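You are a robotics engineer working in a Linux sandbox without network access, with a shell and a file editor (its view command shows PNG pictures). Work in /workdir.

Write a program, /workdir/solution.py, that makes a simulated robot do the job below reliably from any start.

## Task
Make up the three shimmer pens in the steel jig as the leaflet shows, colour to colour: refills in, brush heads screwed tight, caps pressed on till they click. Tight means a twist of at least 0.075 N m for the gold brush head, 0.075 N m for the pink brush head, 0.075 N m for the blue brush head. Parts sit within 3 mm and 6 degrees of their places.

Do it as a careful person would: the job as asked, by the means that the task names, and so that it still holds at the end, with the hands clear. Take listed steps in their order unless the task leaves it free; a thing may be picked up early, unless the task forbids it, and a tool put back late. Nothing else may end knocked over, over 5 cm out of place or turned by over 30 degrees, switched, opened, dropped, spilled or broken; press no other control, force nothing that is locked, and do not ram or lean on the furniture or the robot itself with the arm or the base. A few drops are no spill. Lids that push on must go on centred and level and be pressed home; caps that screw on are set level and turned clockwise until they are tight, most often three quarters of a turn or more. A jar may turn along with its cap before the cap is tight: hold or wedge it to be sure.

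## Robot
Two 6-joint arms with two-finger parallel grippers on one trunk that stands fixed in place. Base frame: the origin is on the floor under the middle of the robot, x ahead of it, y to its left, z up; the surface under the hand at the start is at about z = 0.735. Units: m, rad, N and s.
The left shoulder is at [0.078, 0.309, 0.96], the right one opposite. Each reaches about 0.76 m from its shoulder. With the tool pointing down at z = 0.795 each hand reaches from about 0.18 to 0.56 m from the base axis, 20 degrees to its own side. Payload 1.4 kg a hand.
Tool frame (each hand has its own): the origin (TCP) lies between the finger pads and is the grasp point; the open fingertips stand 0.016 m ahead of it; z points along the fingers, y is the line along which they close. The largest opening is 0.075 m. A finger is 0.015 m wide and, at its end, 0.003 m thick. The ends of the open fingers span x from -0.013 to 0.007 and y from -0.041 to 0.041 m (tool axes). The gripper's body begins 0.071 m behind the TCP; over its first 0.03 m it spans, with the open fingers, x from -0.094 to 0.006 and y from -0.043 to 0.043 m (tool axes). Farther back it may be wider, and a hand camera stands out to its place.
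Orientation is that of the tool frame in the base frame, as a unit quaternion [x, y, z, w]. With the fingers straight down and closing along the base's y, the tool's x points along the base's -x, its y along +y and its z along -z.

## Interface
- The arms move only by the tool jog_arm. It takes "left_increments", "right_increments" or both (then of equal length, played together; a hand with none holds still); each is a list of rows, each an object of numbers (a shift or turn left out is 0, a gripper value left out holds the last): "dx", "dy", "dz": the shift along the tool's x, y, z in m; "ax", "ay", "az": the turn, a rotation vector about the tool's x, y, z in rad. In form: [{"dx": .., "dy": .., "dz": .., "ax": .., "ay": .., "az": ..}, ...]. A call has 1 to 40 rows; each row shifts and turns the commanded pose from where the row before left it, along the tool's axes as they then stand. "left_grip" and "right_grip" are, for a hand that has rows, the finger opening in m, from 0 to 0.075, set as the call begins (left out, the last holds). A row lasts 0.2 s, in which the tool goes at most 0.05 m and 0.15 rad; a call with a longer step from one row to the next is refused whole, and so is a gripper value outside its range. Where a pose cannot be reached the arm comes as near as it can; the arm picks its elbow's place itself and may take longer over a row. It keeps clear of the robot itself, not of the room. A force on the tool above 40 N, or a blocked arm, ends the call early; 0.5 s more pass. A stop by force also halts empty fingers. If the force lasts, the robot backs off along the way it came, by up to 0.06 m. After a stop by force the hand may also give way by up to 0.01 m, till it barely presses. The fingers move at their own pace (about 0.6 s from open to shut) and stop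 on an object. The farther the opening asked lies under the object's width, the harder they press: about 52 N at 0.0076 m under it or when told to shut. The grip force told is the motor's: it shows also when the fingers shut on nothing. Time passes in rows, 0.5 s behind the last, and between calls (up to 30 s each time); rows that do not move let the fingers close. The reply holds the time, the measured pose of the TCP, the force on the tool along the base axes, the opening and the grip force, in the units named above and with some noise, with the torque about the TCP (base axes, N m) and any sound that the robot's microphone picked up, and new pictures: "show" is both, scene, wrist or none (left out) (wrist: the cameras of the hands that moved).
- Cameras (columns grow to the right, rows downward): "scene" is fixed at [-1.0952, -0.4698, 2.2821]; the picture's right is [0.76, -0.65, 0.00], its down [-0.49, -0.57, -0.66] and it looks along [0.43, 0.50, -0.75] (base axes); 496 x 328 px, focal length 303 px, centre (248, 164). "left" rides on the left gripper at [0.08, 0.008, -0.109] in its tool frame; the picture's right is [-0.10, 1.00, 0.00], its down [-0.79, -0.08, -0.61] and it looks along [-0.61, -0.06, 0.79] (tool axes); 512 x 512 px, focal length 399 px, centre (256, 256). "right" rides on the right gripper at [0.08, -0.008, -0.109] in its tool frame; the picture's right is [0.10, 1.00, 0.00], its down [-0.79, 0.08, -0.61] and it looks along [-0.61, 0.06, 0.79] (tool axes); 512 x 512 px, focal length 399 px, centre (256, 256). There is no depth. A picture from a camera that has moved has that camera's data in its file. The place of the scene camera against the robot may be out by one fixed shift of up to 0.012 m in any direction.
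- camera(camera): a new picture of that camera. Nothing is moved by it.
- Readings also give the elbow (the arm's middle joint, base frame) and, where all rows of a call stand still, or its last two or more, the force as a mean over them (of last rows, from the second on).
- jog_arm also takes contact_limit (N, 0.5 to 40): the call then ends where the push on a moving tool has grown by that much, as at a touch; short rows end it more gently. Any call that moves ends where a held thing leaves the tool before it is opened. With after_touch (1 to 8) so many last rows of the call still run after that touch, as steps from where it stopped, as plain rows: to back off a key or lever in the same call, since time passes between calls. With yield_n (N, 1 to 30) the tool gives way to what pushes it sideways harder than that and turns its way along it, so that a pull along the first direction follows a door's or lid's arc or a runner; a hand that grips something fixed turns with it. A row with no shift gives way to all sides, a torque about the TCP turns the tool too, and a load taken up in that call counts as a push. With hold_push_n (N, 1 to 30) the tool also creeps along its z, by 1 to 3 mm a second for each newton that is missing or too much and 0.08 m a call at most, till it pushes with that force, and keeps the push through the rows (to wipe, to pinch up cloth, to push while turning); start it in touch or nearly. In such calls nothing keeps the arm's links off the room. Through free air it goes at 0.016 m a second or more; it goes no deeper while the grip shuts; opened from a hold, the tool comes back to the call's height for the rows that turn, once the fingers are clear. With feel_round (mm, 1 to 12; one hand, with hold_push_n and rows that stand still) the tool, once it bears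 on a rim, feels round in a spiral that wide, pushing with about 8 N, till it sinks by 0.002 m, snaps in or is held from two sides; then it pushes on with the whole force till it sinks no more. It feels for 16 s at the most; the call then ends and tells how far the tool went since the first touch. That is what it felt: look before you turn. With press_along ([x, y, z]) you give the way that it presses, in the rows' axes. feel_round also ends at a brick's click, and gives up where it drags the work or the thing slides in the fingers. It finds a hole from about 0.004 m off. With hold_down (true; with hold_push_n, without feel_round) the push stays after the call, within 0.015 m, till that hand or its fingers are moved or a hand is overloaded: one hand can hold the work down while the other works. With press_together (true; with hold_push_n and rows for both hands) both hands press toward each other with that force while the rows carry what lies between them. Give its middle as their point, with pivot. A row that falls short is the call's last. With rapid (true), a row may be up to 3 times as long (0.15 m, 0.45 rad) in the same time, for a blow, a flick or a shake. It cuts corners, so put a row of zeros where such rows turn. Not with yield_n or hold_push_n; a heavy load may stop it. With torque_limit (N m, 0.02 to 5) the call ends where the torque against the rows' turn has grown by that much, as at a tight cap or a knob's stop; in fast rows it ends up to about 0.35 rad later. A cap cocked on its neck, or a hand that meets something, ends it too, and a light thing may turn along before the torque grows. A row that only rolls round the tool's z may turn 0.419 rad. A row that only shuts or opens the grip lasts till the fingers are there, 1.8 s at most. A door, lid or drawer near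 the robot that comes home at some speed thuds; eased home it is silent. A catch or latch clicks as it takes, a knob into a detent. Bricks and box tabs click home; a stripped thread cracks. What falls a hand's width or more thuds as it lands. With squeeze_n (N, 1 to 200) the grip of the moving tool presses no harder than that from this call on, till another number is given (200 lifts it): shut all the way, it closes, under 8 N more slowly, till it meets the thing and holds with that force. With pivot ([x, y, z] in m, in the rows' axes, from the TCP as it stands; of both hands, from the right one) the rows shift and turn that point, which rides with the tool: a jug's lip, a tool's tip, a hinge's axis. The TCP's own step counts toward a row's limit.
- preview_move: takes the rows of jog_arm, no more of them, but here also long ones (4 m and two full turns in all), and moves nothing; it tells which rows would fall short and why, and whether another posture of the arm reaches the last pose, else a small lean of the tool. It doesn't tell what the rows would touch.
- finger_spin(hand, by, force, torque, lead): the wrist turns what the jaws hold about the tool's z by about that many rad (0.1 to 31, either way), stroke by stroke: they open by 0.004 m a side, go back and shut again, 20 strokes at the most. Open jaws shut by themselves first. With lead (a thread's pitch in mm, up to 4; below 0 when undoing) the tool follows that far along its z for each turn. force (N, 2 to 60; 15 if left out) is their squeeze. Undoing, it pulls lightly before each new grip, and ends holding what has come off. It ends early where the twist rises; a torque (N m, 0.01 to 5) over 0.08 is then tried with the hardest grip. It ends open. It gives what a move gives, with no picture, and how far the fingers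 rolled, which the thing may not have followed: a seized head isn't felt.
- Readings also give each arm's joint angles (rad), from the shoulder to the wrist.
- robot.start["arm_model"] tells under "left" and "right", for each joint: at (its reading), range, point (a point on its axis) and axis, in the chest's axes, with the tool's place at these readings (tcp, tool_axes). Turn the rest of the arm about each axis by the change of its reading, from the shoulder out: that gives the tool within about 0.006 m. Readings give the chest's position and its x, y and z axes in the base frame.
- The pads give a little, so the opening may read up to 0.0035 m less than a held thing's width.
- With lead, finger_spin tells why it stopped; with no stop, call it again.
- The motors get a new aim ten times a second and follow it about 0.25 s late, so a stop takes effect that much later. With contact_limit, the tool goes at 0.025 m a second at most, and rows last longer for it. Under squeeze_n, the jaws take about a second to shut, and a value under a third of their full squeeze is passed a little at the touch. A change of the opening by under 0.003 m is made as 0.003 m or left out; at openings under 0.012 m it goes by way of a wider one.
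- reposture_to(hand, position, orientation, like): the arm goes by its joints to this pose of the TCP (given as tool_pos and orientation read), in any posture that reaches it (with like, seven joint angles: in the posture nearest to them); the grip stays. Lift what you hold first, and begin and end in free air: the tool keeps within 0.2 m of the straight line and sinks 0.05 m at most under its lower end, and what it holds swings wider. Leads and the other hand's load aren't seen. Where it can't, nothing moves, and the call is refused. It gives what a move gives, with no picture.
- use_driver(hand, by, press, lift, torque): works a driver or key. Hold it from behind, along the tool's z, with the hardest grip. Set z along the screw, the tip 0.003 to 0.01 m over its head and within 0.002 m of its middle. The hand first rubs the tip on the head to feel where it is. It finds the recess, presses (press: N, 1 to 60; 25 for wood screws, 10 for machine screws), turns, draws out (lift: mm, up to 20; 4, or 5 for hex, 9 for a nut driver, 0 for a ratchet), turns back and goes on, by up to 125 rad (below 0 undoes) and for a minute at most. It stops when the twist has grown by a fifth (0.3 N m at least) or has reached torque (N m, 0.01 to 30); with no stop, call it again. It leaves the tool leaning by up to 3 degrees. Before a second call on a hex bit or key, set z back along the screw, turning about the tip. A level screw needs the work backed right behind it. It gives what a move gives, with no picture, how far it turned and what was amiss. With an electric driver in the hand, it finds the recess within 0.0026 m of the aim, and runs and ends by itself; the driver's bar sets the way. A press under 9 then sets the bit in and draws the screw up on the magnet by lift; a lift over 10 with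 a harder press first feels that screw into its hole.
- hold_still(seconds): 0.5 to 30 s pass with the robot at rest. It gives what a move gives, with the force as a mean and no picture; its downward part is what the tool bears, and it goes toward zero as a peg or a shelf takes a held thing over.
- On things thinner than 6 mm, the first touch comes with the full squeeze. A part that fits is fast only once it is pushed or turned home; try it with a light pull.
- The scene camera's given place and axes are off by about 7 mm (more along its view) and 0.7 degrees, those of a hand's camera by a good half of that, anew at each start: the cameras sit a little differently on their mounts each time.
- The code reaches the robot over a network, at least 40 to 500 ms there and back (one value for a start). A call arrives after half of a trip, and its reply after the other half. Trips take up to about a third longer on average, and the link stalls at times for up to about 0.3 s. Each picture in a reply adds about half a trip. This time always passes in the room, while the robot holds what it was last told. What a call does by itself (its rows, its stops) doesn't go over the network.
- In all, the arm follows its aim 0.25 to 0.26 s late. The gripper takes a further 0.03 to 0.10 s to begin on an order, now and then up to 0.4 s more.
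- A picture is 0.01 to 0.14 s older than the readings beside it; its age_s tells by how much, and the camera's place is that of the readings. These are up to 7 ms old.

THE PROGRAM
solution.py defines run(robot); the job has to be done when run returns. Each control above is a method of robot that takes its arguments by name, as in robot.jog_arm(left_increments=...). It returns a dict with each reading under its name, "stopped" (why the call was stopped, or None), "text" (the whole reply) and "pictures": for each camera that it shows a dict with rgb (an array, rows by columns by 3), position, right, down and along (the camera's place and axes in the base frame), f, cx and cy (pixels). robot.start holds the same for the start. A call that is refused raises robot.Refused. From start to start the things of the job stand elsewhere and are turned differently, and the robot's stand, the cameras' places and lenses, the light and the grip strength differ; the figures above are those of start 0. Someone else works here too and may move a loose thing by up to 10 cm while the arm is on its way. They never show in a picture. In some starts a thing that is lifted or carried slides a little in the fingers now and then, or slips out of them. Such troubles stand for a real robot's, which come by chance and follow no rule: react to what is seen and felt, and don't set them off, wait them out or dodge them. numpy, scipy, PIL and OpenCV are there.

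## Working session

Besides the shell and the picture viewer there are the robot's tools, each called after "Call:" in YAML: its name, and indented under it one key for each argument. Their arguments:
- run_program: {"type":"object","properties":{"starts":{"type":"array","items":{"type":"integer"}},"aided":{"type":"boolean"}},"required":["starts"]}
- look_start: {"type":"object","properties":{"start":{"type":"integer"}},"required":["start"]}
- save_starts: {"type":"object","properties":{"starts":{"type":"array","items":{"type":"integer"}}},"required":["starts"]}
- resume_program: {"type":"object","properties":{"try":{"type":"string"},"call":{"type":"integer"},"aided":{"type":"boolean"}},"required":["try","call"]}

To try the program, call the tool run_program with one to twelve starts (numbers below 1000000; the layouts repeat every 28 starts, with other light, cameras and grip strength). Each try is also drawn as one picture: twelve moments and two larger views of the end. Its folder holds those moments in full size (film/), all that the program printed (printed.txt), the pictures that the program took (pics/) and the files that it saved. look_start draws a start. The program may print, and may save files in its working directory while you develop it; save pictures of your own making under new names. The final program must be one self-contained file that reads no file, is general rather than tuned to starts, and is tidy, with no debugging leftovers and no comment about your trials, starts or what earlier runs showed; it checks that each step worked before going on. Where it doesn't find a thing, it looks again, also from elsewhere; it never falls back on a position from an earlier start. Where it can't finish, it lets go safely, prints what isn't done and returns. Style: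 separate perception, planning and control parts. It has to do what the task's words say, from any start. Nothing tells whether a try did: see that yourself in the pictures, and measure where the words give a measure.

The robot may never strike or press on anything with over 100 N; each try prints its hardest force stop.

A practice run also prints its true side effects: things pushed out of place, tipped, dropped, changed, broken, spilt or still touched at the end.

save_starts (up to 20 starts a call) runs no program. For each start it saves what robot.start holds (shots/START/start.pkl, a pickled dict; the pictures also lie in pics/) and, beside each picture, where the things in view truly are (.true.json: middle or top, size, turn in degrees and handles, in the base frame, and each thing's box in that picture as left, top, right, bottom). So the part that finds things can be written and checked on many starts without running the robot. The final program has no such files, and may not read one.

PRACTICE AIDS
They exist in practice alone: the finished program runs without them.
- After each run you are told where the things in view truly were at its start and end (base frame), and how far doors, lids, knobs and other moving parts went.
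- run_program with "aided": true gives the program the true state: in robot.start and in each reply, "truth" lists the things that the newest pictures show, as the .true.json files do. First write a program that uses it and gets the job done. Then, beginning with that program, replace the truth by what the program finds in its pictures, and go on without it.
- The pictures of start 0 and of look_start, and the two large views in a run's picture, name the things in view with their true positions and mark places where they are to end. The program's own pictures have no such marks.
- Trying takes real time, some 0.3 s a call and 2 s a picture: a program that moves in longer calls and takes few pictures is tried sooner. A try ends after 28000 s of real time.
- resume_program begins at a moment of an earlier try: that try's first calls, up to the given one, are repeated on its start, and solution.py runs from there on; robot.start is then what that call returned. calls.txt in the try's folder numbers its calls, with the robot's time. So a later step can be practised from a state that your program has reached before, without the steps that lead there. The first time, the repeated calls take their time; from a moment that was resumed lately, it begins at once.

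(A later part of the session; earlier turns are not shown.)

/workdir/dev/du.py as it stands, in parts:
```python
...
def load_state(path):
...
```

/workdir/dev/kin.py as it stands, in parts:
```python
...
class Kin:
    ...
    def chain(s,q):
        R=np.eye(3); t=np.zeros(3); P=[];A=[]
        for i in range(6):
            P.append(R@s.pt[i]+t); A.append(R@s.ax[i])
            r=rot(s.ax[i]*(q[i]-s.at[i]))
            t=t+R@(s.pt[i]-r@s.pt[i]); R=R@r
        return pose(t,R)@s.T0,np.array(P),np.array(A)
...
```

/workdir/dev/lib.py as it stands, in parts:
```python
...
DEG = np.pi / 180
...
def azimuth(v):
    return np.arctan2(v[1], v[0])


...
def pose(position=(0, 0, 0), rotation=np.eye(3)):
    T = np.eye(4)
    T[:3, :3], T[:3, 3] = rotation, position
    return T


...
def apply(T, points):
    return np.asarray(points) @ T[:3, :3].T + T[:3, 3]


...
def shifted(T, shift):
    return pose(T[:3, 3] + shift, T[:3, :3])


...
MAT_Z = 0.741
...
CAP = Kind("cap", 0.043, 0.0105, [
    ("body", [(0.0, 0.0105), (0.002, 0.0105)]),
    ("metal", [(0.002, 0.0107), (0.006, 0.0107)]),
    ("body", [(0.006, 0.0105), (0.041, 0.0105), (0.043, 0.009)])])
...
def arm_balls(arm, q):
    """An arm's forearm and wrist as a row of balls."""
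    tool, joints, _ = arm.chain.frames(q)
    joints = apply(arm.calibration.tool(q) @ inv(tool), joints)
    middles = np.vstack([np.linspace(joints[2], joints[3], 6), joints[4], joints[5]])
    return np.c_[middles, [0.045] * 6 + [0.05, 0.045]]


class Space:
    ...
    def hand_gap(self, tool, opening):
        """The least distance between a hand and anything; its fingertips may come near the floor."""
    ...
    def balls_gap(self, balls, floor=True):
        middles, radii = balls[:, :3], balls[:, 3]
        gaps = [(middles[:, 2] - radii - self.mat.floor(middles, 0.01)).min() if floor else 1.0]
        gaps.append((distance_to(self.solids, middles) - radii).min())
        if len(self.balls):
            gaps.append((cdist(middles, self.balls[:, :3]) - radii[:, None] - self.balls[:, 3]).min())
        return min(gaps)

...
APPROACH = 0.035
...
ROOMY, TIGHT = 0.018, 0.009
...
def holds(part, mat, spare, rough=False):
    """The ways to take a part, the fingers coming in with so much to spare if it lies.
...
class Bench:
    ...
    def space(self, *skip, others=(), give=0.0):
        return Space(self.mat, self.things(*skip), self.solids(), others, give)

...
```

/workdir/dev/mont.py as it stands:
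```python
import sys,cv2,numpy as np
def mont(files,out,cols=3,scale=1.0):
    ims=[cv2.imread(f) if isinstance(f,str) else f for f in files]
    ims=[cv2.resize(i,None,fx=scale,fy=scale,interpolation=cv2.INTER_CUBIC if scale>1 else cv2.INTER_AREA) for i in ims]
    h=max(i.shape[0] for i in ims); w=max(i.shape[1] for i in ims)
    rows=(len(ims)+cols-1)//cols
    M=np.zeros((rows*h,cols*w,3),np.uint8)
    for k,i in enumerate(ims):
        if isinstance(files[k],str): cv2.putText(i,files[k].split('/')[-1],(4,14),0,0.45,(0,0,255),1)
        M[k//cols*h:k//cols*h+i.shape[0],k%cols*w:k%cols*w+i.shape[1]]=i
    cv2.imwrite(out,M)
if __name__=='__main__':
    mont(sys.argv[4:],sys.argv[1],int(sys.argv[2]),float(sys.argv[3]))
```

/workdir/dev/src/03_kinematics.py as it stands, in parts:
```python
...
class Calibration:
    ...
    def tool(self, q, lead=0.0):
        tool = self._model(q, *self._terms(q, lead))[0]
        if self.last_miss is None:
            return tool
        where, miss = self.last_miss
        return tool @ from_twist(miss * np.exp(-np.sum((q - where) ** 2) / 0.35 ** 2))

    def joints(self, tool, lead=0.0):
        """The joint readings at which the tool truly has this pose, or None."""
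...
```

```bash
cd /workdir && cat dev/src/05_planning.py
```

```text
# ======================================================================================
# Planning
# ======================================================================================

def along_edges(piece, spacing):
    """Points spaced along the edges of a piece with few corners."""
    on_plane = np.abs(piece.points @ piece.planes[:, :3].T + piece.planes[:, 3]) < 1e-5
    points = []
    for i, j in itertools.combinations(range(len(piece.points)), 2):
        if (on_plane[i] & on_plane[j]).sum() >= 2:
            a, b = piece.points[[i, j]]
            points.append(np.linspace(a, b, int(np.linalg.norm(b - a) / spacing) + 2))
    return np.unique(np.vstack(points).round(5), axis=0)


BODY_POINTS = np.vstack([along_edges(piece, 0.015) for piece in HAND_BODY])
FINGER_POINTS = np.vstack([along_edges(piece, 0.008) for piece in FINGERS[1]])


def hand_points(opening):
    finger = FINGER_POINTS + opening / 2 * Y
    return np.vstack([BODY_POINTS, finger, finger * (1, -1, 1)])


def arm_balls(arm, q):
    """An arm's forearm and wrist as a row of balls."""
    tool, joints, _ = arm.chain.frames(q)
    joints = apply(arm.calibration.tool(q) @ inv(tool), joints)
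    middles = np.vstack([np.linspace(joints[2], joints[3], 6), joints[4], joints[5]])
    return np.c_[middles, [0.045] * 6 + [0.05, 0.045]]


class Space:
    """What an arm has to keep clear of; others are (arm, joint readings, opening), and parts
    that lie loose may 'give' way so far."""
    ARM_MARGIN = 0.022

    def __init__(self, mat, parts, solids, others=(), give=0.0):
        self.mat, self.solids = mat, solids
        balls = [np.zeros((0, 4))] + [part.balls() - (0, 0, 0, 0.0 if part.upright else give) for part in parts]
        for arm, q, opening in others:
            points = apply(arm.calibration.tool(q), hand_points(opening)[::2])
            balls.append(np.vstack([np.c_[points, np.zeros(len(points))], arm_balls(arm, q)])
                         + (0, 0, 0, self.ARM_MARGIN))
        self.balls = np.vstack(balls)

    def hand_gap(self, tool, opening):
        """The least distance between a hand and anything; its fingertips may come near the floor."""
        own = hand_points(opening)
        points = apply(tool, own)
        gaps = [(points[:, 2] - self.mat.floor(points, 0.003) + 0.008 * ramp(own[:, 2], -0.03, 0.0)).min()]
        gaps.append(distance_to(self.solids + [(TRUNK, np.eye(4))], points).min())
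        local = apply(inv(tool), self.balls[:, :3])
        near = np.linalg.norm(local + 0.08 * Z, axis=1) < 0.25
        if near.any():
            gaps += [(piece.distance(local[near] - where[:3, 3]) - self.balls[near, 3]).min()
                     for piece, where in hand_solids(np.eye(4), opening)]
        return min(gaps)

    def balls_gap(self, balls, floor=True):
        middles, radii = balls[:, :3], balls[:, 3]
        gaps = [(middles[:, 2] - radii - self.mat.floor(middles, 0.01)).min() if floor else 1.0]
        gaps.append((distance_to(self.solids, middles) - radii).min())
        if len(self.balls):
            gaps.append((cdist(middles, self.balls[:, :3]) - radii[:, None] - self.balls[:, 3]).min())
        return min(gaps)

    def gap(self, arm, q, opening, load=None):
        """The same for a whole arm with its load, a part placed in the tool frame."""
        tool, balls = arm.calibration.tool(q), arm_balls(arm, q)
        if load:
            balls = np.vstack([balls, load.moved(tool).balls()])
        return min(self.hand_gap(tool, opening), self.balls_gap(balls))


def reach(arm, tool, room=0.04):
    """Joint readings for a tool pose with some room left to move, or None."""
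    if np.linalg.norm(apply(tool, arm.chain.wrist_in_tool) - arm.chain.points[1]) > 0.6:
        return None
    q = arm.calibration.joints(tool)
    return q if q is not None and arm.chain.room(q) > room else None


def line(arm, start, end, step):
    """Joint readings along a straight way of the tool, or None."""
    gap = pose_gap(start, end)
    count = int((np.linalg.norm(gap[:3]) + 0.15 * np.linalg.norm(gap[3:])) / step) + 1
    path = [reach(arm, blend(start, end, (k + 1) / count), 0.0) for k in range(count)]
    return None if any(q is None for q in path) else path


def route(arm, start, goal, space, opening, load=None):
    """The shortest of some ways through the joints' space that keeps clear, or None."""
    def between(a, b):
        return np.linspace(a, b, int(np.abs(b - a).max() / 0.04) + 2)[1:]

    def risen(q):
        tool = arm.calibration.tool(q)
        inward = unit((arm.chain.points[0] - tool[:3, 3]) * (1, 1, 0))
        shifts = [0.04 * Z, -0.05 * tool[:3, 2], 0.09 * Z + 0.02 * inward, 0.14 * Z + 0.07 * inward]
        found = [reach(arm, shifted(tool, shift), 0.0) for shift in shifts]
        return [[q]] + [[q, above] for above in found if above is not None]

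    @functools.cache
    def least_gap(a, b):
        return min(space.gap(arm, q, opening, load) for q in between(np.array(a), np.array(b)))

    high = np.r_[(start[0] + goal[0]) / 2, 0.1, 1.5, 1.0, arm.chain.rest[4], 0.0]
    ends = [min(0.02, space.gap(arm, q, opening, load)) for q in (start, goal)]
    ways = [(first, middle, last[::-1]) for first in risen(start) for last in risen(goal) for middle in ([], [high])]
    ways.sort(key=lambda way: np.abs(np.diff(sum(way, []), axis=0)).max(axis=1).sum())
    for wanted in (0.016, 0.008):
        for first, middle, last in ways:
            stops = first + middle + last
            needs = np.full(len(stops) - 1, wanted)
            needs[0] = min(needs[0], ends[0] - 0.001) if len(first) > 1 or len(stops) == 2 else wanted
            needs[-1] = min(needs[-1], ends[1] - 0.001) if len(last) > 1 or len(stops) == 2 else needs[-1]
            if all(least_gap(tuple(a), tuple(b)) >= need for a, b, need in zip(stops, stops[1:], needs)):
                return stops[1:]
    return None


def fewest_turns(effect, gap, scatter, within):
    """Joint turns that close a gap, by as few joints as pays: each one that moves adds its scatter."""
    levers = np.linalg.norm(effect, axis=0)

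    def trial(joints):
        turns = np.zeros(6)
        turns[joints] = np.linalg.lstsq(effect[:, joints], gap, rcond=None)[0]
        left = np.linalg.norm(gap - effect @ turns)
        return np.hypot(left, np.linalg.norm((levers * (scatter + 0.35 * np.abs(turns)))[joints])), left, joints, turns

    cost, left, joints, turns = np.inf, np.inf, [], None
    while len(joints) < 6 and left > within:
        more = min((trial(joints + [joint]) for joint in range(6) if joint not in joints), key=lambda t: t[0])
        if more[0] > cost:
            break
        cost, left, joints, turns = more
    return turns


# ---- views ----

def viewing_pose(arm, target, bearing, slope, distance, row):
    """The tool pose whose camera looks along a bearing, so steeply down, and has the target so far
    above its picture's middle (an angle)."""
    axes = tool_axes(bearing, 52 * DEG + row - slope) @ arm.mount[:3, :3]
    return pose(target - distance * (axes @ rot(row * X) @ Z), axes) @ inv(arm.mount)


def hidden_share(eye, balls, hiding):
    """How much of the two sides of an upright row of balls lies behind some solids."""
    side = unit(np.cross(Z, balls[:, :3] - eye)) * balls[:, 3:]
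    points = np.vstack([balls[:, :3] + side, balls[:, :3] - side])
    hidden = np.zeros(len(points), bool)
    for piece, where in hiding:
        hidden |= piece.hides(apply(inv(where), eye), apply(inv(where), points), 0.001)
    return hidden.mean()


def plan_view(arm, balls, space, bearings, slope, distance, hiding=()):
    """Joint readings, with a clear way to them, from which the camera best sees a row of balls; or None.

    'bearings' pairs each way of looking with what it costs, reckoned in degrees off the wish.
    """
    choices = [(cost + abs(tip) + 70 * scale + abs(row - 15), bearing, slope + tip * DEG, distance * scale, row * DEG)
               for (bearing, cost), tip, scale, row
               in itertools.product(bearings, (0, -10, 10, -18, 20), (1.0, 1.12, 1.25, 1.4, 1.6), (15, 22, 8))]
    best = np.inf, None
    for cost, *choice in sorted(choices):
        if cost >= best[0]:
            break
        tool = viewing_pose(arm, balls[:, :3].mean(axis=0), *choice)
        q = reach(arm, tool)
        if q is not None and space.gap(arm, q, OPEN) > 0.016:
            cost += 200 * hidden_share((tool @ arm.mount)[:3, 3], balls, hiding)
            if cost < best[0] - 3 and route(arm, arm.q, q, space, OPEN):
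                best = cost, q
    return best[1]


def about(bearing):
    return [(bearing + turn * DEG, abs(turn)) for turn in (0, 15, -15, 30, -30, 50, -50)]


def across(bearing):
    """Ways of looking that cross a first one."""
    return [(bearing + turn * DEG, abs(abs(turn) - 90) ** 2 / 60) for turn in range(-150, 151, 12) if abs(turn) >= 30]


# ---- grips ----

@dataclass
class Style:
    """How a kind of part is held: so high up it, so far ahead of the TCP at least, coming in so wide open."""
    height: float
    depth: float
    opening: float


STYLES = {BARREL: Style(0.066, 0.002, 0.036), REFILL: Style(0.070, 0.009, 0.026),
          HEAD: Style(0.012, 0.008, 0.04), CAP: Style(0.024, 0.006, 0.04)}
APPROACH = 0.035
OVERHEAD = 0.018
ROOMY, TIGHT = 0.018, 0.009


@dataclass
class Hold:
    """A way to take a part: the tool's pose, and the part as it will then sit in the tool frame."""
    tool: np.ndarray
    opening: float
    load: Part
    cost: float = 0.0

    @property
    def lean(self):
        """The tool's lean once the part is held upright."""
        return np.arctan2(-self.load.axis[0], -self.load.axis[2])

    @property
    def lift(self):
        return 0.04 if self.load.moved(self.tool).upright else 0.025


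def grasp_pose(point, bearing, lean, depth):
    return pose(point, tool_axes(bearing, lean)) @ pose(-depth * Z)


def grip_height(kind, lean):
    """How high up a part to take it, so that with the hand leaning so its camera shows what is under it."""
    return min(STYLES[kind].height, 0.0655 / (np.sin(lean) + 0.123 * np.cos(lean)) - 0.012)


def release_height(load):
    """From how high over the socket's floor a held part may be let go: fingers do not fit into a barrel."""
    lowest = BARREL.length + 0.02 - (STYLES[REFILL].depth * Z - load.at(0)) @ load.axis
    return max(FITTINGS[load.kind].release, lowest if load.kind is REFILL else 0.0)


def spins(kind):
    return np.arange(0, 360, 60 if kind is BARREL else 10) * DEG


def holds(part, mat, spare, rough=False):
    """The ways to take a part, the fingers coming in with so much to spare if it lies.

    Rough ones, askew or by its ends, only serve to lay it elsewhere.
    """
    style = STYLES[part.kind]
    if abs(part.axis[2]) > 0.8:
        for bearing, lean in itertools.product(azimuth(part.pose[:3, 0]) + spins(part.kind), range(10, 66, 5)):
            point = part.at(grip_height(part.kind, lean * DEG)) if part.axis[2] > 0 else part.middle
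            tool = grasp_pose(point, bearing, lean * DEG, style.depth)
            load = part.moved(inv(tool))
            load.pose = turned(load.pose, swing(load.axis, load.axis * (1, 0, 1)), style.depth * Z)
            yield Hold(tool, style.opening, load, lean * DEG)
        return
    heights, turns, skews, leans = [grip_height(part.kind, 65 * DEG)], (0,), (0,), range(-36, 9, 4)
    if rough:
        heights = {HEAD: [0.012], CAP: [CAP.length / 2]}.get(part.kind, [0.04, 0.015, 0.068])
        turns = (0, 90, 180, 270) if part.kind is CAP else (0, 180)
        skews, leans = range(-60, 61, 12), range(-36, 53, 4)
    for height, turn, skew, lean in itertools.product(heights, turns, np.array(skews) * DEG, np.array(leans) * DEG):
        width = part.kind.length if turn % 180 else 2 * part.kind.radius
        opening = (width + 0.014 * abs(np.sin(skew))) / np.cos(skew) + spare
        point, bearing = part.at(height), azimuth(part.axis) + turn * DEG
        tips = apply(grasp_pose(point, bearing + skew, lean, 0), hand_points(opening)[len(BODY_POINTS):])
        lack = 0.28 * part.kind.radius - (tips[:, 2] - mat.floor(tips, 0.002)).min()
        depth = max(style.depth, lack / np.cos(lean))
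        if depth < 0.0148 and opening < OPEN + 0.003:
            load = part.moved(inv(grasp_pose(point, bearing, lean, depth)))
            cost = 5 * abs(skew) + 0.5 * bool(turn % 180) + rough * abs(lean - 10 * DEG) + 20 * abs(height - heights[0])
            yield Hold(grasp_pose(point, bearing + skew, lean, depth), min(opening, OPEN), load, cost)


def strain(arm, space, tools, opening):
    """From 0 up: how near these tool poses take the arm to things and the joints to their ends."""
    readings = []
    for tool in tools:
        readings.append(reach(arm, tool, 0.05))
        if readings[-1] is None:
            return np.inf
    gap = min(space.hand_gap(tool, opening) for tool in tools)
    if gap >= 0.005:
        gap = min([gap] + [space.balls_gap(arm_balls(arm, q)) - 0.006 for q in readings])
    if gap < 0.005:
        return np.inf
    room = min(arm.chain.room(q) for q in readings)
    yaw = abs(readings[0][4] - arm.chain.rest[4])
    return 120 * max(0.014 - gap, 0) + 6 * max(0.22 - room, 0) + 0.5 * yaw


def taking_strain(arm, space, hold):
    tools = [hold.tool, hold.tool @ pose(-APPROACH * Z), shifted(hold.tool, hold.lift * Z)]
    return hold.cost + strain(arm, space, tools, hold.opening)


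def plan_placing(arm, space, load, socket):
    """The least strain of joining a held part to the pen in a socket, and the part's axes for it."""
    fitting, options = FITTINGS[load.kind], []
    lowest = max(fitting.rest, release_height(load) - 0.008)
    for spin in spins(load.kind):
        tool = socket @ pose(lowest * Z, rot(spin * Z)) @ inv(load.pose)
        if tool[:3, 2] @ unit((socket[:3, 3] - arm.chain.points[0]) * (1, 1, 0)) > -0.05:
            above = shifted(tool, (fitting.mouths[0][0] + OVERHEAD - lowest) * Z)
            options.append((strain(arm, space, [tool, above, tool @ pose(-APPROACH * Z)], STYLES[load.kind].opening),
                            socket[:3, :3] @ rot(spin * Z)))
    return min(options, key=lambda option: option[0], default=(np.inf, None))


def next_try(misses, clearance):
    """How far beside its seen place to aim at a mouth, after a part has borne on its rim at these places."""
    places = 0.0001 * np.array(list(itertools.product(range(-15, 16), range(-15, 16), [0])))
    chance = (1 + (np.linalg.norm(places, axis=1) / 0.0006) ** 2) ** -2
    for miss in misses:
        chance *= 1 - 0.75 * np.exp(-(np.linalg.norm((places - miss)[:, :2], axis=1) / clearance) ** 4)
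    return places[np.argmax(np.exp(-0.5 * (cdist(places, places) / 0.0003) ** 2) @ chance)]


class Fetching:
    """Plans how one arm gets a part in a grip that can seat it."""

    def __init__(self, arm, part, socket, space, pen_space, spare):
        self.arm, self.part, self.socket, self.spare = arm, part, socket, spare
        self.space, self.pen_space = space, pen_space
        self.placing = {}

    def direct(self, part):
        """The least strain of taking and seating a part that is so placed, and the hold for it."""
        best = np.inf, None
        for hold in holds(part, self.space.mat, self.spare):
            if 8 * DEG < hold.lean < 79 * DEG:
                key = round(hold.lean / (2 * DEG))
                taking = taking_strain(self.arm, self.space, hold) if self.placing.get(key, 0) < np.inf else np.inf
                if taking < best[0]:
                    if key not in self.placing:
                        self.placing[key] = (plan_placing(self.arm, self.pen_space, hold.load, self.socket)[0]
                                             + 2.5 * max(hold.lean - 60 * DEG, 0))
                    best = min(best, (taking + self.placing[key], hold), key=lambda option: option[0])
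        return best

    def relay(self):
        """A hold, and a tool pose that lays the part where it can be taken directly; or None."""
        options = [(taking_strain(self.arm, self.space, hold), hold)
                   for hold in holds(self.part, self.space.mat, self.spare, rough=True)]
        options = [(cost, hold) for cost, hold in options
                   if cost < np.inf and self.space.balls_gap(hold.load.moved(hold.tool).balls(), False) > -0.004]
        for _, hold in sorted(options, key=lambda option: option[0])[:40:5]:
            tool = self.laying(hold.load, hold.opening)
            if tool is not None:
                return hold, tool
        return None

    def laying(self, load, opening, anyhow=False):
        """The tool pose that best lays a held part on the mat for taking it directly, or else 'anyhow'; or None."""
        mat, foot = self.space.mat, self.arm.chain.points[0]
        places = np.array(list(itertools.product(*map(np.arange, mat.low + 0.022, mat.high - 0.03, (0.02, 0.02)))))
        places = np.c_[places, np.full(len(places), MAT_Z + load.kind.radius)]
        spare = np.array([self.space.balls_gap(np.r_[place, 0.0][None], False) for place in places])
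        distance = np.linalg.norm((places - foot)[:, :2], axis=1)
        order = np.argsort(distance + 0.1 * np.linalg.norm(places - self.part.middle, axis=1) - np.minimum(spare, 0.07))
        lean = 20 * DEG if abs(load.axis[1]) > 0.7 else -wrap(np.arctan2(load.axis[2], load.axis[0]) + 0.2, np.pi) + 0.2
        found, others = [], []
        for place in [places[i] for i in order if spare[i] > 0.03 and distance[i] < 0.48][:40]:
            for turn in range(-100, 101, 25):
                tool = pose(rotation=tool_axes(azimuth(place - foot) + turn * DEG, np.clip(lean, -32 * DEG, 52 * DEG)))
                tool = shifted(tool, place - apply(tool, load.middle))
                lowest = min(load.moved(tool).bottom, apply(tool, hand_points(opening))[:, 2].min() - 0.001)
                tool = shifted(tool, (MAT_Z + 0.0005 - lowest) * Z)
                laid = load.moved(tool)
                if self.space.balls_gap(laid.balls(), False) > 0.018 and mat.floor(laid.balls(), -0.014).min() == MAT_Z:
                    cost = strain(self.arm, self.space, [tool, tool @ pose(-APPROACH * Z)], opening)
                    others += [(cost, tool)] if anyhow and cost < np.inf else []
                    for rest, most in zip(laid.rests(), (np.inf, 10.0)):
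                        cost += min(self.direct(rest)[0], most) if cost < np.inf else 0
                    found += [(cost, tool)] if cost < np.inf else []
            if sum(cost < 10 for cost, _ in found) >= 6 or len(found) >= 24:
                break
        return min(found or others, key=lambda option: option[0], default=(None, None))[1]


# ---- working on a part that sits on its pen ----

@dataclass
class Working:
    """Fingers round an upright part, leaning so far, coming from a first bearing and turning to a last."""
    lean: float
    first: float
    last: float
    DEPTH = 0.007
    OPENING = 0.035

    def tool(self, point, share=0.0):
        return grasp_pose(point, self.first + share * (self.last - self.first), self.lean, self.DEPTH)


def plan_strokes(arm, space, point):
    """The cost and the way of the longest easy clockwise stroke about an upright axis."""
    bearings = azimuth(point - arm.chain.points[0]) + np.arange(60, -61, -7.5) * DEG
    best = np.inf, None
    for lean in np.arange(22, 55, 4) * DEG:
        tools = [grasp_pose(point, bearing, lean, Working.DEPTH) for bearing in bearings]
        easy = [strain(arm, space, [tool, tool @ pose(-APPROACH * Z)], Working.OPENING) < 1.6 for tool in tools]
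        for good, run in itertools.groupby(range(len(easy)), easy.__getitem__):
            first, *_, last = 2 * list(run)
            sweep = bearings[first] - bearings[last]
            if good and sweep > 25 * DEG and 1.5 * lean - sweep < best[0]:
                best = 1.5 * lean - sweep, Working(lean, bearings[first], bearings[last])
    return best


def plan_press(arm, space, point):
    """The cost and the way of a push straight down; the less the hand leans, the less its wrist gives."""
    best = np.inf, None
    for lean, turn in itertools.product(np.arange(12, 45, 3) * DEG, (0, 15, -15, 30, -30)):
        bearing = azimuth(point - arm.chain.points[0]) + turn * DEG
        tool = grasp_pose(point, bearing, lean, Working.DEPTH)
        cost = 6 * lean + strain(arm, space, [tool, tool @ pose(-APPROACH * Z)], Working.OPENING)
        if cost < best[0]:
            best = cost, Working(lean, bearing, bearing)
    return best
```

```bash
cd /workdir/dev && cat du.py | head -60; cat t58.py; sed -n 318,324p ../runs/044_start100/trace.txt | cut -c1-220
```

```text
from lib import *
import json,glob,pickle,sys
np.set_printoptions(precision=2,suppress=True,linewidth=170)
def loadpic(f):
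    j=json.load(open(f.replace('.png','.json'))); p=dict(j); p['rgb']=cv2.imread(f)[...,::-1].copy(); return p
STARTS=(1,3,6,10,13,16,19,22,25,27)
def survey(s):
    d=pickle.load(open(f'/workdir/runs/019_start{s}/log.pkl','rb')); out={'left':[],'right':[]}
    for side in out:
        V=[v for v in d['views'] if 'rgb' in v and v['side']==side]
        col=np.median([v['colour'] for v in V if v['on_grid']],axis=0)
        for v in V:
            w=View(dict(rgb=v['rgb'],f=v['f'],cx=v['c'][0],cy=v['c'][1]),v['camera'].copy()); w.doubt=0.0002 if v['on_grid'] else np.inf
            w.rgb*=MAT_RGB/col; w.hands=hand_solids(v['tool'],v['opening']); out[side].append(w)
    return out,d['truth']
def to_true(views,shift):
    for v in views:
        v.camera=shifted(v.camera,shift); v.hands=[(p,shifted(w,shift)) for p,w in v.hands]
def draw(view,solids=(),pts=None,col=(255,255,255),im=None,scale=1):
    if im is None: im=cv2.resize(np.clip(view.rgb[...,::-1],0,255).astype('u1'),None,fx=scale,fy=scale,interpolation=cv2.INTER_CUBIC)
    for p,w in solids:
        P=apply(w,p.points)
        if ((P-view.eye)@view.camera[:3,2]).min()>0.01: cv2.polylines(im,[cv2.convexHull(((view.project(P)*scale-0.5)*8).astype('i4'))],True,col,1,cv2.LINE_AA,3)
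    if pts is not None:
        for u in view.project(pts)*scale: cv2.circle(im,(int(u[0]),int(u[1])),1,col,-1)
    return im
NAMES={'barrel':'pen barrel','refill':'shimmer refill','brush head':'brush head','cap':'pen cap'}
def true_survey(s):
    V,tr=survey(s); off=pickle.load(open('/workdir/dev/off.pkl','rb'))
    for side in V: to_true(V[side],-off[s,side])
    return V,tr
def true_part(tr,kind,colour,flip=1):
    t=tr[f'{colour} {NAMES[kind.name]}']; tilt=t['tilt']*DEG
    axis=Z*np.cos(tilt)+flip*heading((t['yaw']-90)*DEG)*np.sin(tilt)
    return Part(kind,colour,axis_pose(np.array(t['centre'])-axis*kind.length/2,axis))
def old_racks(feet):
    return [r for k,near in ((BARREL,True),(REFILL,False)) for r in racks_under([Part(k,'gold',pose(f)) for f in feet if (f[0]<np.mean([g[0] for g in feet]))==near])]
def load_state(path):
    import lib,types
    m=types.ModuleType('<run_path>'); m.__dict__.update(lib.__dict__); sys.modules['<run_path>']=m
    K={k.name:k for k in (BARREL,REFILL,HEAD,CAP)}; K.update({'pen'+k.name:f.pen for k,f in FITTINGS.items()})
    class U(pickle.Unpickler):
        def persistent_load(s,p): return K[p[1]] if p[0]=='kind' else None
    job=U(open(path,'rb')).load()[0]
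    if hasattr(job.bench,'stands'): job.bench.racks=old_racks([w[:3,3] for _,w in job.bench.stands])
    return job

def load_view(run,call,job,opening=OPEN):
    """rebuild a view from a saved picture with a checkpoint's calibration"""
    f=picfile(run,call); side=f.split('_')[-1][:-4]
    arm=job.rig.left if side=='left' else job.rig.right
    p=loadpic(f); nominal=inv(arm.chain.rest_tool)@picture_pose(loadpic(f'{run}/pics/000_{side}.png'))
    q=arm.chain.inverse(picture_pose(p)@inv(nominal)); tool=arm.calibration.tool(q)
    v=View(p,tool@arm.mount); v.rgb/=np.median(arm.tints,axis=0); g=locate_on_grid(v)
    if g and g[1]<0.001: v.camera=g[0]; v.doubt=g[1]
    v.hands=hand_solids(v.camera@inv(arm.mount),opening); v.side=side
    return v

@functools.cache
def _picmap(run):
from du import *
import time,re
rng=np.random.default_rng(int(sys.argv[1])); bad=0; N=0
for s in sys.argv[2:]:
    run=f'/workdir/runs/033_start{s}'; names=re.findall(r'CHECKPOINT (\w+)',open(run+'/trace.txt').read())
    for k,name in ((HEAD,names[6]),(CAP,names[9])):
        job=load_state(f'{run}/state_{name}.pkl'); b=job.bench; y0=b.jig.pose[1,3]; x0=b.jig.pose[0,3]; res=[]
        for i in range(14):
            c=COLOURS[i%3]; old=b.parts.get((k,c))
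            if old is None: continue
            while True:
                p=old.middle+rng.uniform(0.05,0.1)*heading(rng.uniform(0,6.3)); p[2]=b.mat.floor(p)+k.radius; ax=heading(rng.uniform(0,6.3))
                part=Part(k,c,axis_pose(p-ax*k.anchor,ax))
                if b.space(old).balls_gap(part.balls(),False)>0.005 and p[0]<b.mat.high[0]-0.02: break
            b.parts[k,c]=part; t=time.time(); N+=1
            try: job.plan_fetch(part)
            except Trouble: bad+=1; res.append('(%.0f,%.0f,%.0f)'%((p[0]-x0+0.505)*1e3,(p[1]-y0)*1e3,azimuth(ax)/DEG))
            b.parts[k,c]=old
        print(s,'y0 %.2f'%y0,k.name,res,flush=True)
print(bad,N)
1281 2032 CHECKPOINT cap_pink wall 1275 cpu 139
1292 2048 options blue [[(0.54, [662.0, -72.0]), (0.43, [660.0, -77.0])]]
1292 2048 TROUBLE cap blue no hand can take the blue cap where it is
1300 2059 options blue [[(0.55, [663.0, -73.0]), (0.38, [661.0, -75.0])]]
1300 2059 TROUBLE cap blue no hand can take the blue cap where it is
1308 2071 options blue [[(0.55, [663.0, -73.0]), (0.38, [661.0, -75.0])]]
1308 2071 TROUBLE cap blue no hand can take the blue cap where it is
```

```bash
cd /workdir/dev && cat > t66.py <<'EOF'
from du import *
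job=load_state('/workdir/runs/044_start100/state_cap_blue.pkl'); b=job.bench
part=b.parts[CAP,'blue']; print(part.middle*1e3,part.axis,azimuth(part.axis)/DEG,b.jig.pose[:3,3],b.mat)
arm=job.rig.right; print('bearing',azimuth(part.middle-arm.chain.points[0])/DEG, np.linalg.norm((part.middle-arm.chain.points[0])[:2]))
for spare in (ROOMY,TIGHT):
    sp=b.space(part,give=0.003); rows=[]
    for h in holds(part,b.mat,spare,rough=True):
        tools=[h.tool,h.tool@pose(-APPROACH*Z),shifted(h.tool,h.lift*Z)]
        qs=[arm.calibration.joints(t) for t in tools]
        w=max(np.linalg.norm(apply(t,arm.chain.wrist_in_tool)-arm.chain.points[1]) for t in tools)
        room=min(arm.chain.room(q) if q is not None else -9 for q in qs)
        gap=min(sp.hand_gap(t,h.opening) for t in tools)
        ag=min(sp.balls_gap(arm_balls(arm,q))-0.006 if q is not None else -9 for q in qs)
        lean=np.arccos(-h.tool[2,2])/DEG
        rows.append((room,w,gap*1e3,ag*1e3,lean,azimuth(-h.tool[:3,0])/DEG,h.opening*1e3,h.cost,(h.tool[2,3]-MAT_Z)*1e3))
    rows=np.array(rows); print(len(rows)); print(rows[np.argsort(-rows[:,0])[:14]])
print(arm.chain.limits)
EOF
OMP_NUM_THREADS=1 python3 t66.py; ls ../runs/044_start100/snap129*; sed -n 1,80p src/03_kinematics.py
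```

```text
[661.5  -72.37 748.64] [ 0.56 -0.83 -0.  ] -55.73309295116612 [0.51 0.07 0.77] Mat(low=array([ 0.39, -0.27]), high=array([0.72, 0.41]))
bearing 20.728726562407743 0.6431352961486296
504
[[  -0.32    0.54   -6.5    -7.84   32.    160.27   54.13    3.87   18.63]
 [  -0.33    0.53  -13.12  -17.58   36.    160.27   54.13    3.94   18.24]
 [  -0.33    0.54   10.94   44.79   28.   -121.73   71.3     3.26   18.95]
 [  -0.34    0.53   10.94   50.36   32.   -121.73   71.3     3.33   18.63]
 [  -0.35    0.53    5.05   47.37   36.   -121.73   71.3     3.4    18.24]
 [  -0.55    0.53    3.62   26.46   24.    172.27   64.93    4.78   19.18]
 [  -0.55    0.52    0.06   19.25   28.    172.27   64.93    4.85   18.95]
 [  -0.56    0.52    0.06   12.01   32.    172.27   64.93    4.92   18.63]
 [  -0.57    0.53   10.94   58.74   24.   -133.73   64.94    2.14   19.18]
 [  -0.57    0.52   10.94   62.96   28.   -133.73   64.94    2.21   18.95]
 [  -0.57    0.51   -0.1     3.6    36.    172.27   64.93    4.99   18.24]
 [  -0.58    0.51   10.94   55.42   32.   -133.73   64.94    2.28   18.63]
 [  -0.59    0.51    5.05   47.37   36.   -133.73   64.94    2.35   18.24]
 [  -0.8     0.53    2.24   47.13   20.   -145.73   61.      1.02   19.34]]
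648
[[  -0.22    0.54   10.94   37.41   32.   -115.73   75.      5.97   18.63]
 [  -0.23    0.54    5.05   41.77   36.   -115.73   75.      6.04   18.24]
 [  -0.32    0.54   -6.5    -7.84   32.    160.27   45.13    3.87   18.63]
 [  -0.33    0.53  -13.12  -17.58   36.    160.27   45.13    3.94   18.24]
 [  -0.33    0.54   10.94   44.79   28.   -121.73   62.3     3.26   18.95]
 [  -0.34    0.53   10.94   50.36   32.   -121.73   62.3     3.33   18.63]
 [  -0.35    0.53    5.05   47.37   36.   -121.73   62.3     3.4    18.24]
 [  -0.55    0.53    3.62   26.46   24.    172.27   55.93    4.78   19.18]
 [  -0.55    0.52    0.06   19.25   28.    172.27   55.93    4.85   18.95]
 [  -0.56    0.52    0.06   12.01   32.    172.27   55.93    4.92   18.63]
 [  -0.57    0.53   10.94   58.74   24.   -133.73   55.94    2.14   19.18]
 [  -0.57    0.52   10.94   62.96   28.   -133.73   55.94    2.21   18.95]
 [  -0.57    0.51    0.11    3.6    36.    172.27   55.93    4.99   18.24]
 [  -0.58    0.51   10.94   55.42   32.   -133.73   55.94    2.28   18.63]]
[[-2.58  3.02]
 [-1.54  2.06]
 [ 0.03  3.05]
 [-1.54  1.54]
 [ 0.03  3.11]
 [-2.06  2.06]]
../runs/044_start100/snap1292_098.jpg
../runs/044_start100/snap1292_099.jpg
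# ======================================================================================
# Arm models: as the motors read it, and as it truly stands
# ======================================================================================

JOINTS = [0, 1, 3, 4, 5, 6]
STIFFNESS = np.array([80.0, 80.0, 80.0, 10.0, 10.0, 10.0])


class Chain:
    """An arm by its readings: a base yaw, three parallel pitch joints, a wrist yaw and a roll."""

    def __init__(self, model, chest):
        self.rest = np.array(model["at"])[JOINTS]
        self.limits = np.array(model["range"])[JOINTS]
        self.points = np.array(model["point"])[JOINTS] + chest
        self.axes = unit(np.array(model["axis"])[JOINTS])
        axes = Rotation.from_matrix(np.array(model["tool_axes"]).T).as_matrix()
        self.rest_tool = pose(np.array(model["tcp"]) + chest, axes)
        yaw, roll = self.axes[4:]
        self.wrist = self.points[5] + roll * ((self.points[4] - self.points[5]) @ roll)
        self.wrist_in_tool = apply(inv(self.rest_tool), self.wrist)
        self.outward = np.cross(self.axes[1], Z)
        self.upper = self._planar(self.points[2] - self.points[1])
        self.fore = self._planar(self.points[3] - self.points[2])
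        self.yaw_terms = self.axes[1] @ roll, self.axes[1] @ np.cross(yaw, roll)

    def _planar(self, v):
        return complex(v[2], v @ self.outward)

    def frames(self, q):
        """The tool's pose, and a point and the direction of each joint's axis."""
        R, t, points, axes = np.eye(3), np.zeros(3), [], []
        for point, axis, turn in zip(self.points, self.axes, q - self.rest):
            points.append(R @ point + t)
            axes.append(R @ axis)
            R = R @ rot(axis * turn)
            t = points[-1] - R @ point
        return pose(t, R) @ self.rest_tool, np.array(points), np.array(axes)

    def forward(self, q):
        return self.frames(q)[0]

    def jacobian(self, q, point=(0, 0, 0)):
        """Of a point given in the tool frame: three rows of shift, three of turn."""
        tool, points, axes = self.frames(q)
        return np.vstack([np.cross(axes, apply(tool, point) - points).T, axes.T])

    def inverse(self, tool):
        """The elbow-up joint angles for a tool pose, or None out of reach."""
        pitch_axis, yaw_axis, roll_axis = self.axes[1], self.axes[4], self.axes[5]
        wrist = apply(tool, self.wrist_in_tool) - self.points[0]
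        base = wrap(azimuth(wrist) - azimuth(self.outward))
        back = rot(-base * Z)
        R = back @ tool[:3, :3] @ self.rest_tool[:3, :3].T
        v = R @ roll_axis
        a, b = self.yaw_terms
        yaw = np.arcsin(np.clip(pitch_axis @ v / np.hypot(a, b) * np.sign(b), -1, 1)) - np.arctan(a / b)
        yawed = rot(yaw * yaw_axis)
        pitch = np.angle(self._planar(v) / self._planar(yawed @ roll_axis))
        pitched = rot(pitch * pitch_axis)
        w = yawed.T @ pitched.T @ R @ yaw_axis
        roll = np.arctan2(np.cross(yaw_axis, w) @ roll_axis, yaw_axis @ w)
        reach = self._planar(back @ wrist + self.points[0] - self.points[1]
                             - pitched @ (self.wrist - self.points[3]))
        cosine = (abs(reach) ** 2 - abs(self.upper) ** 2 - abs(self.fore) ** 2) / (
            2 * abs(self.upper) * abs(self.fore))
        if abs(cosine) >= 1:
            return None
        elbow = np.arccos(cosine) - np.angle(self.fore / self.upper)
        shoulder = np.angle(reach / (self.upper + self.fore * np.exp(1j * elbow)))
        q = self.rest + [base * self.axes[0][2], shoulder, elbow, pitch - shoulder - elbow, yaw, roll]
        q[[3, 5]] = wrap(q[[3, 5]])
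        return q

    def room(self, q):
        """The least angle left to a joint's end, a stretched elbow or a wrist turned square."""
        bend = q[2] - self.rest[2] + np.angle(self.fore / self.upper)
        ends = np.minimum(q - self.limits[:, 0], self.limits[:, 1] - q)
        return min(ends.min(), (bend - 0.2) / 2, ends[4] - 0.3)
```

```bash
cd /workdir/dev && OMP_NUM_THREADS=1 python3 mont.py /tmp/m1.jpg 4 1.0 ../runs/044_start100/snap129*.jpg ../runs/044_start100/snap1300*.jpg; cat >> t66.py <<'EOF'
print('----')
for h in holds(part,b.mat,ROOMY,rough=True):
    be=azimuth(-h.tool[:3,0])/DEG
    if 20<be<45:
        tools=[h.tool,h.tool@pose(-APPROACH*Z),shifted(h.tool,h.lift*Z)]
        qs=[arm.calibration.joints(t) for t in tools]
        print('%.0f lean %.0f'%(be,np.arccos(-h.tool[2,2])/DEG),[None if q is None else round(arm.chain.room(q),2) for q in qs],'%.3f'%np.linalg.norm(apply(h.tool,arm.chain.wrist_in_tool)-arm.chain.points[1]),'%.1f'%(1e3*sp.hand_gap(h.tool,h.opening)))
EOF
OMP_NUM_THREADS=1 python3 t66.py | sed -n '/----/,$p'; grep -n "^def \|^class " src/04_perception.py
```

```text
----
22 lean 36 [None, None, None] 0.770 -115.8
22 lean 32 [None, None, None] 0.760 -107.2
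22 lean 28 [None, None, None] 0.750 -97.8
22 lean 24 [None, None, None] 0.740 -87.7
22 lean 20 [None, None, None] 0.728 -76.8
22 lean 16 [None, None, None] 0.717 -65.3
22 lean 12 [None, None, None] 0.705 -53.2
22 lean 8 [None, None, None] 0.693 -46.3
22 lean 4 [None, None, None] 0.681 -40.9
22 lean 0 [None, None, None] 0.668 -35.9
22 lean 4 [None, None, None] 0.656 -31.6
22 lean 8 [None, None, None] 0.643 -26.8
22 lean 12 [None, None, None] 0.630 -21.6
22 lean 16 [None, None, None] 0.617 -15.9
22 lean 20 [None, None, None] 0.604 -10.0
22 lean 24 [None, None, None] 0.591 -3.6
22 lean 28 [None, None, None] 0.579 3.0
22 lean 32 [None, None, None] 0.566 9.9
34 lean 36 [None, None, None] 0.767 -103.1
34 lean 32 [None, None, None] 0.757 -95.4
34 lean 28 [None, None, None] 0.747 -87.0
34 lean 24 [None, None, None] 0.737 -78.0
34 lean 20 [None, None, None] 0.726 -68.3
34 lean 16 [None, None, None] 0.715 -58.0
34 lean 12 [None, None, None] 0.703 -50.0
34 lean 8 [None, None, None] 0.691 -44.9
34 lean 4 [None, None, None] 0.679 -40.4
34 lean 0 [None, None, None] 0.667 -35.9
34 lean 4 [None, None, None] 0.655 -32.0
34 lean 8 [None, None, None] 0.643 -27.7
34 lean 12 [None, None, None] 0.630 -23.1
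34 lean 16 [None, None, None] 0.617 -18.1
34 lean 20 [None, None, None] 0.605 -12.7
34 lean 24 [None, None, None] 0.592 -7.1
34 lean 28 [None, None, None] 0.580 -1.1
34 lean 32 [None, None, None] 0.568 5.1
8:def sample(image, uv):
17:def ramp(value, low, high):
21:def paint_likeness(rgb, paint):
42:def rim_likeness(rgb, paint):
51:def picture_pose(picture):
56:class View:
116:def grid_ridges(rgb):
157:def weighted_step(jacobian, residual, weight, damping):
163:def locate_on_grid(view):
212:def find_edges(view, uv, normals, paints, reach, leeway):
246:def along_segments(view, starts, ends, spacing):
257:def unhidden(view, points, blockers):
267:def plainly_shown(view, points, solids):
274:def outline(view, piece, where, blockers):
284:class Fit:
299:def fit_pose(marks, views, start, spread, pivot, reaches, zoom=1e-5):
340:def fit_part(part, views, spread, blockers=(), reaches=(7, 4, 2.5, 2), pivot=None):
350:def fit_mount(shots, mount):
370:def plan_map(views, paint, z):
383:def peaks(field, least):
390:def fit_jig(jig, views, spread, blockers=(), reaches=(9, 5, 2.5, 2)):
405:def find_jig(views, blockers=()):
427:def find_mat(views):
440:def likeness(views, kind, colour, origins, axes):
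476:def postures(kind, props):
495:def guesses(views, kind, colour, mat, props, around, count):
522:def free_spread(part, shift, rise, tilt, spin=0.15):
530:def resting_spread(part, shift, turn):
535:def band_evidence(views, cap):
555:def presence(views, part):
561:def likeliest(views, part, pivot, turns, shifts):
571:def find_in_hand(views, part, tool):
578:def fit_in_hand(part, views, tool, opening, blockers, sunk=False):
594:def find_perched(views, part):
601:def best_spin(part, views, blockers):
620:def sightings(views, kind, colour, mat, blockers, around, props):
639:def overlap(one, other):
644:def find_parts(views, kinds, colour, mat, known, blockers, around, props):
```

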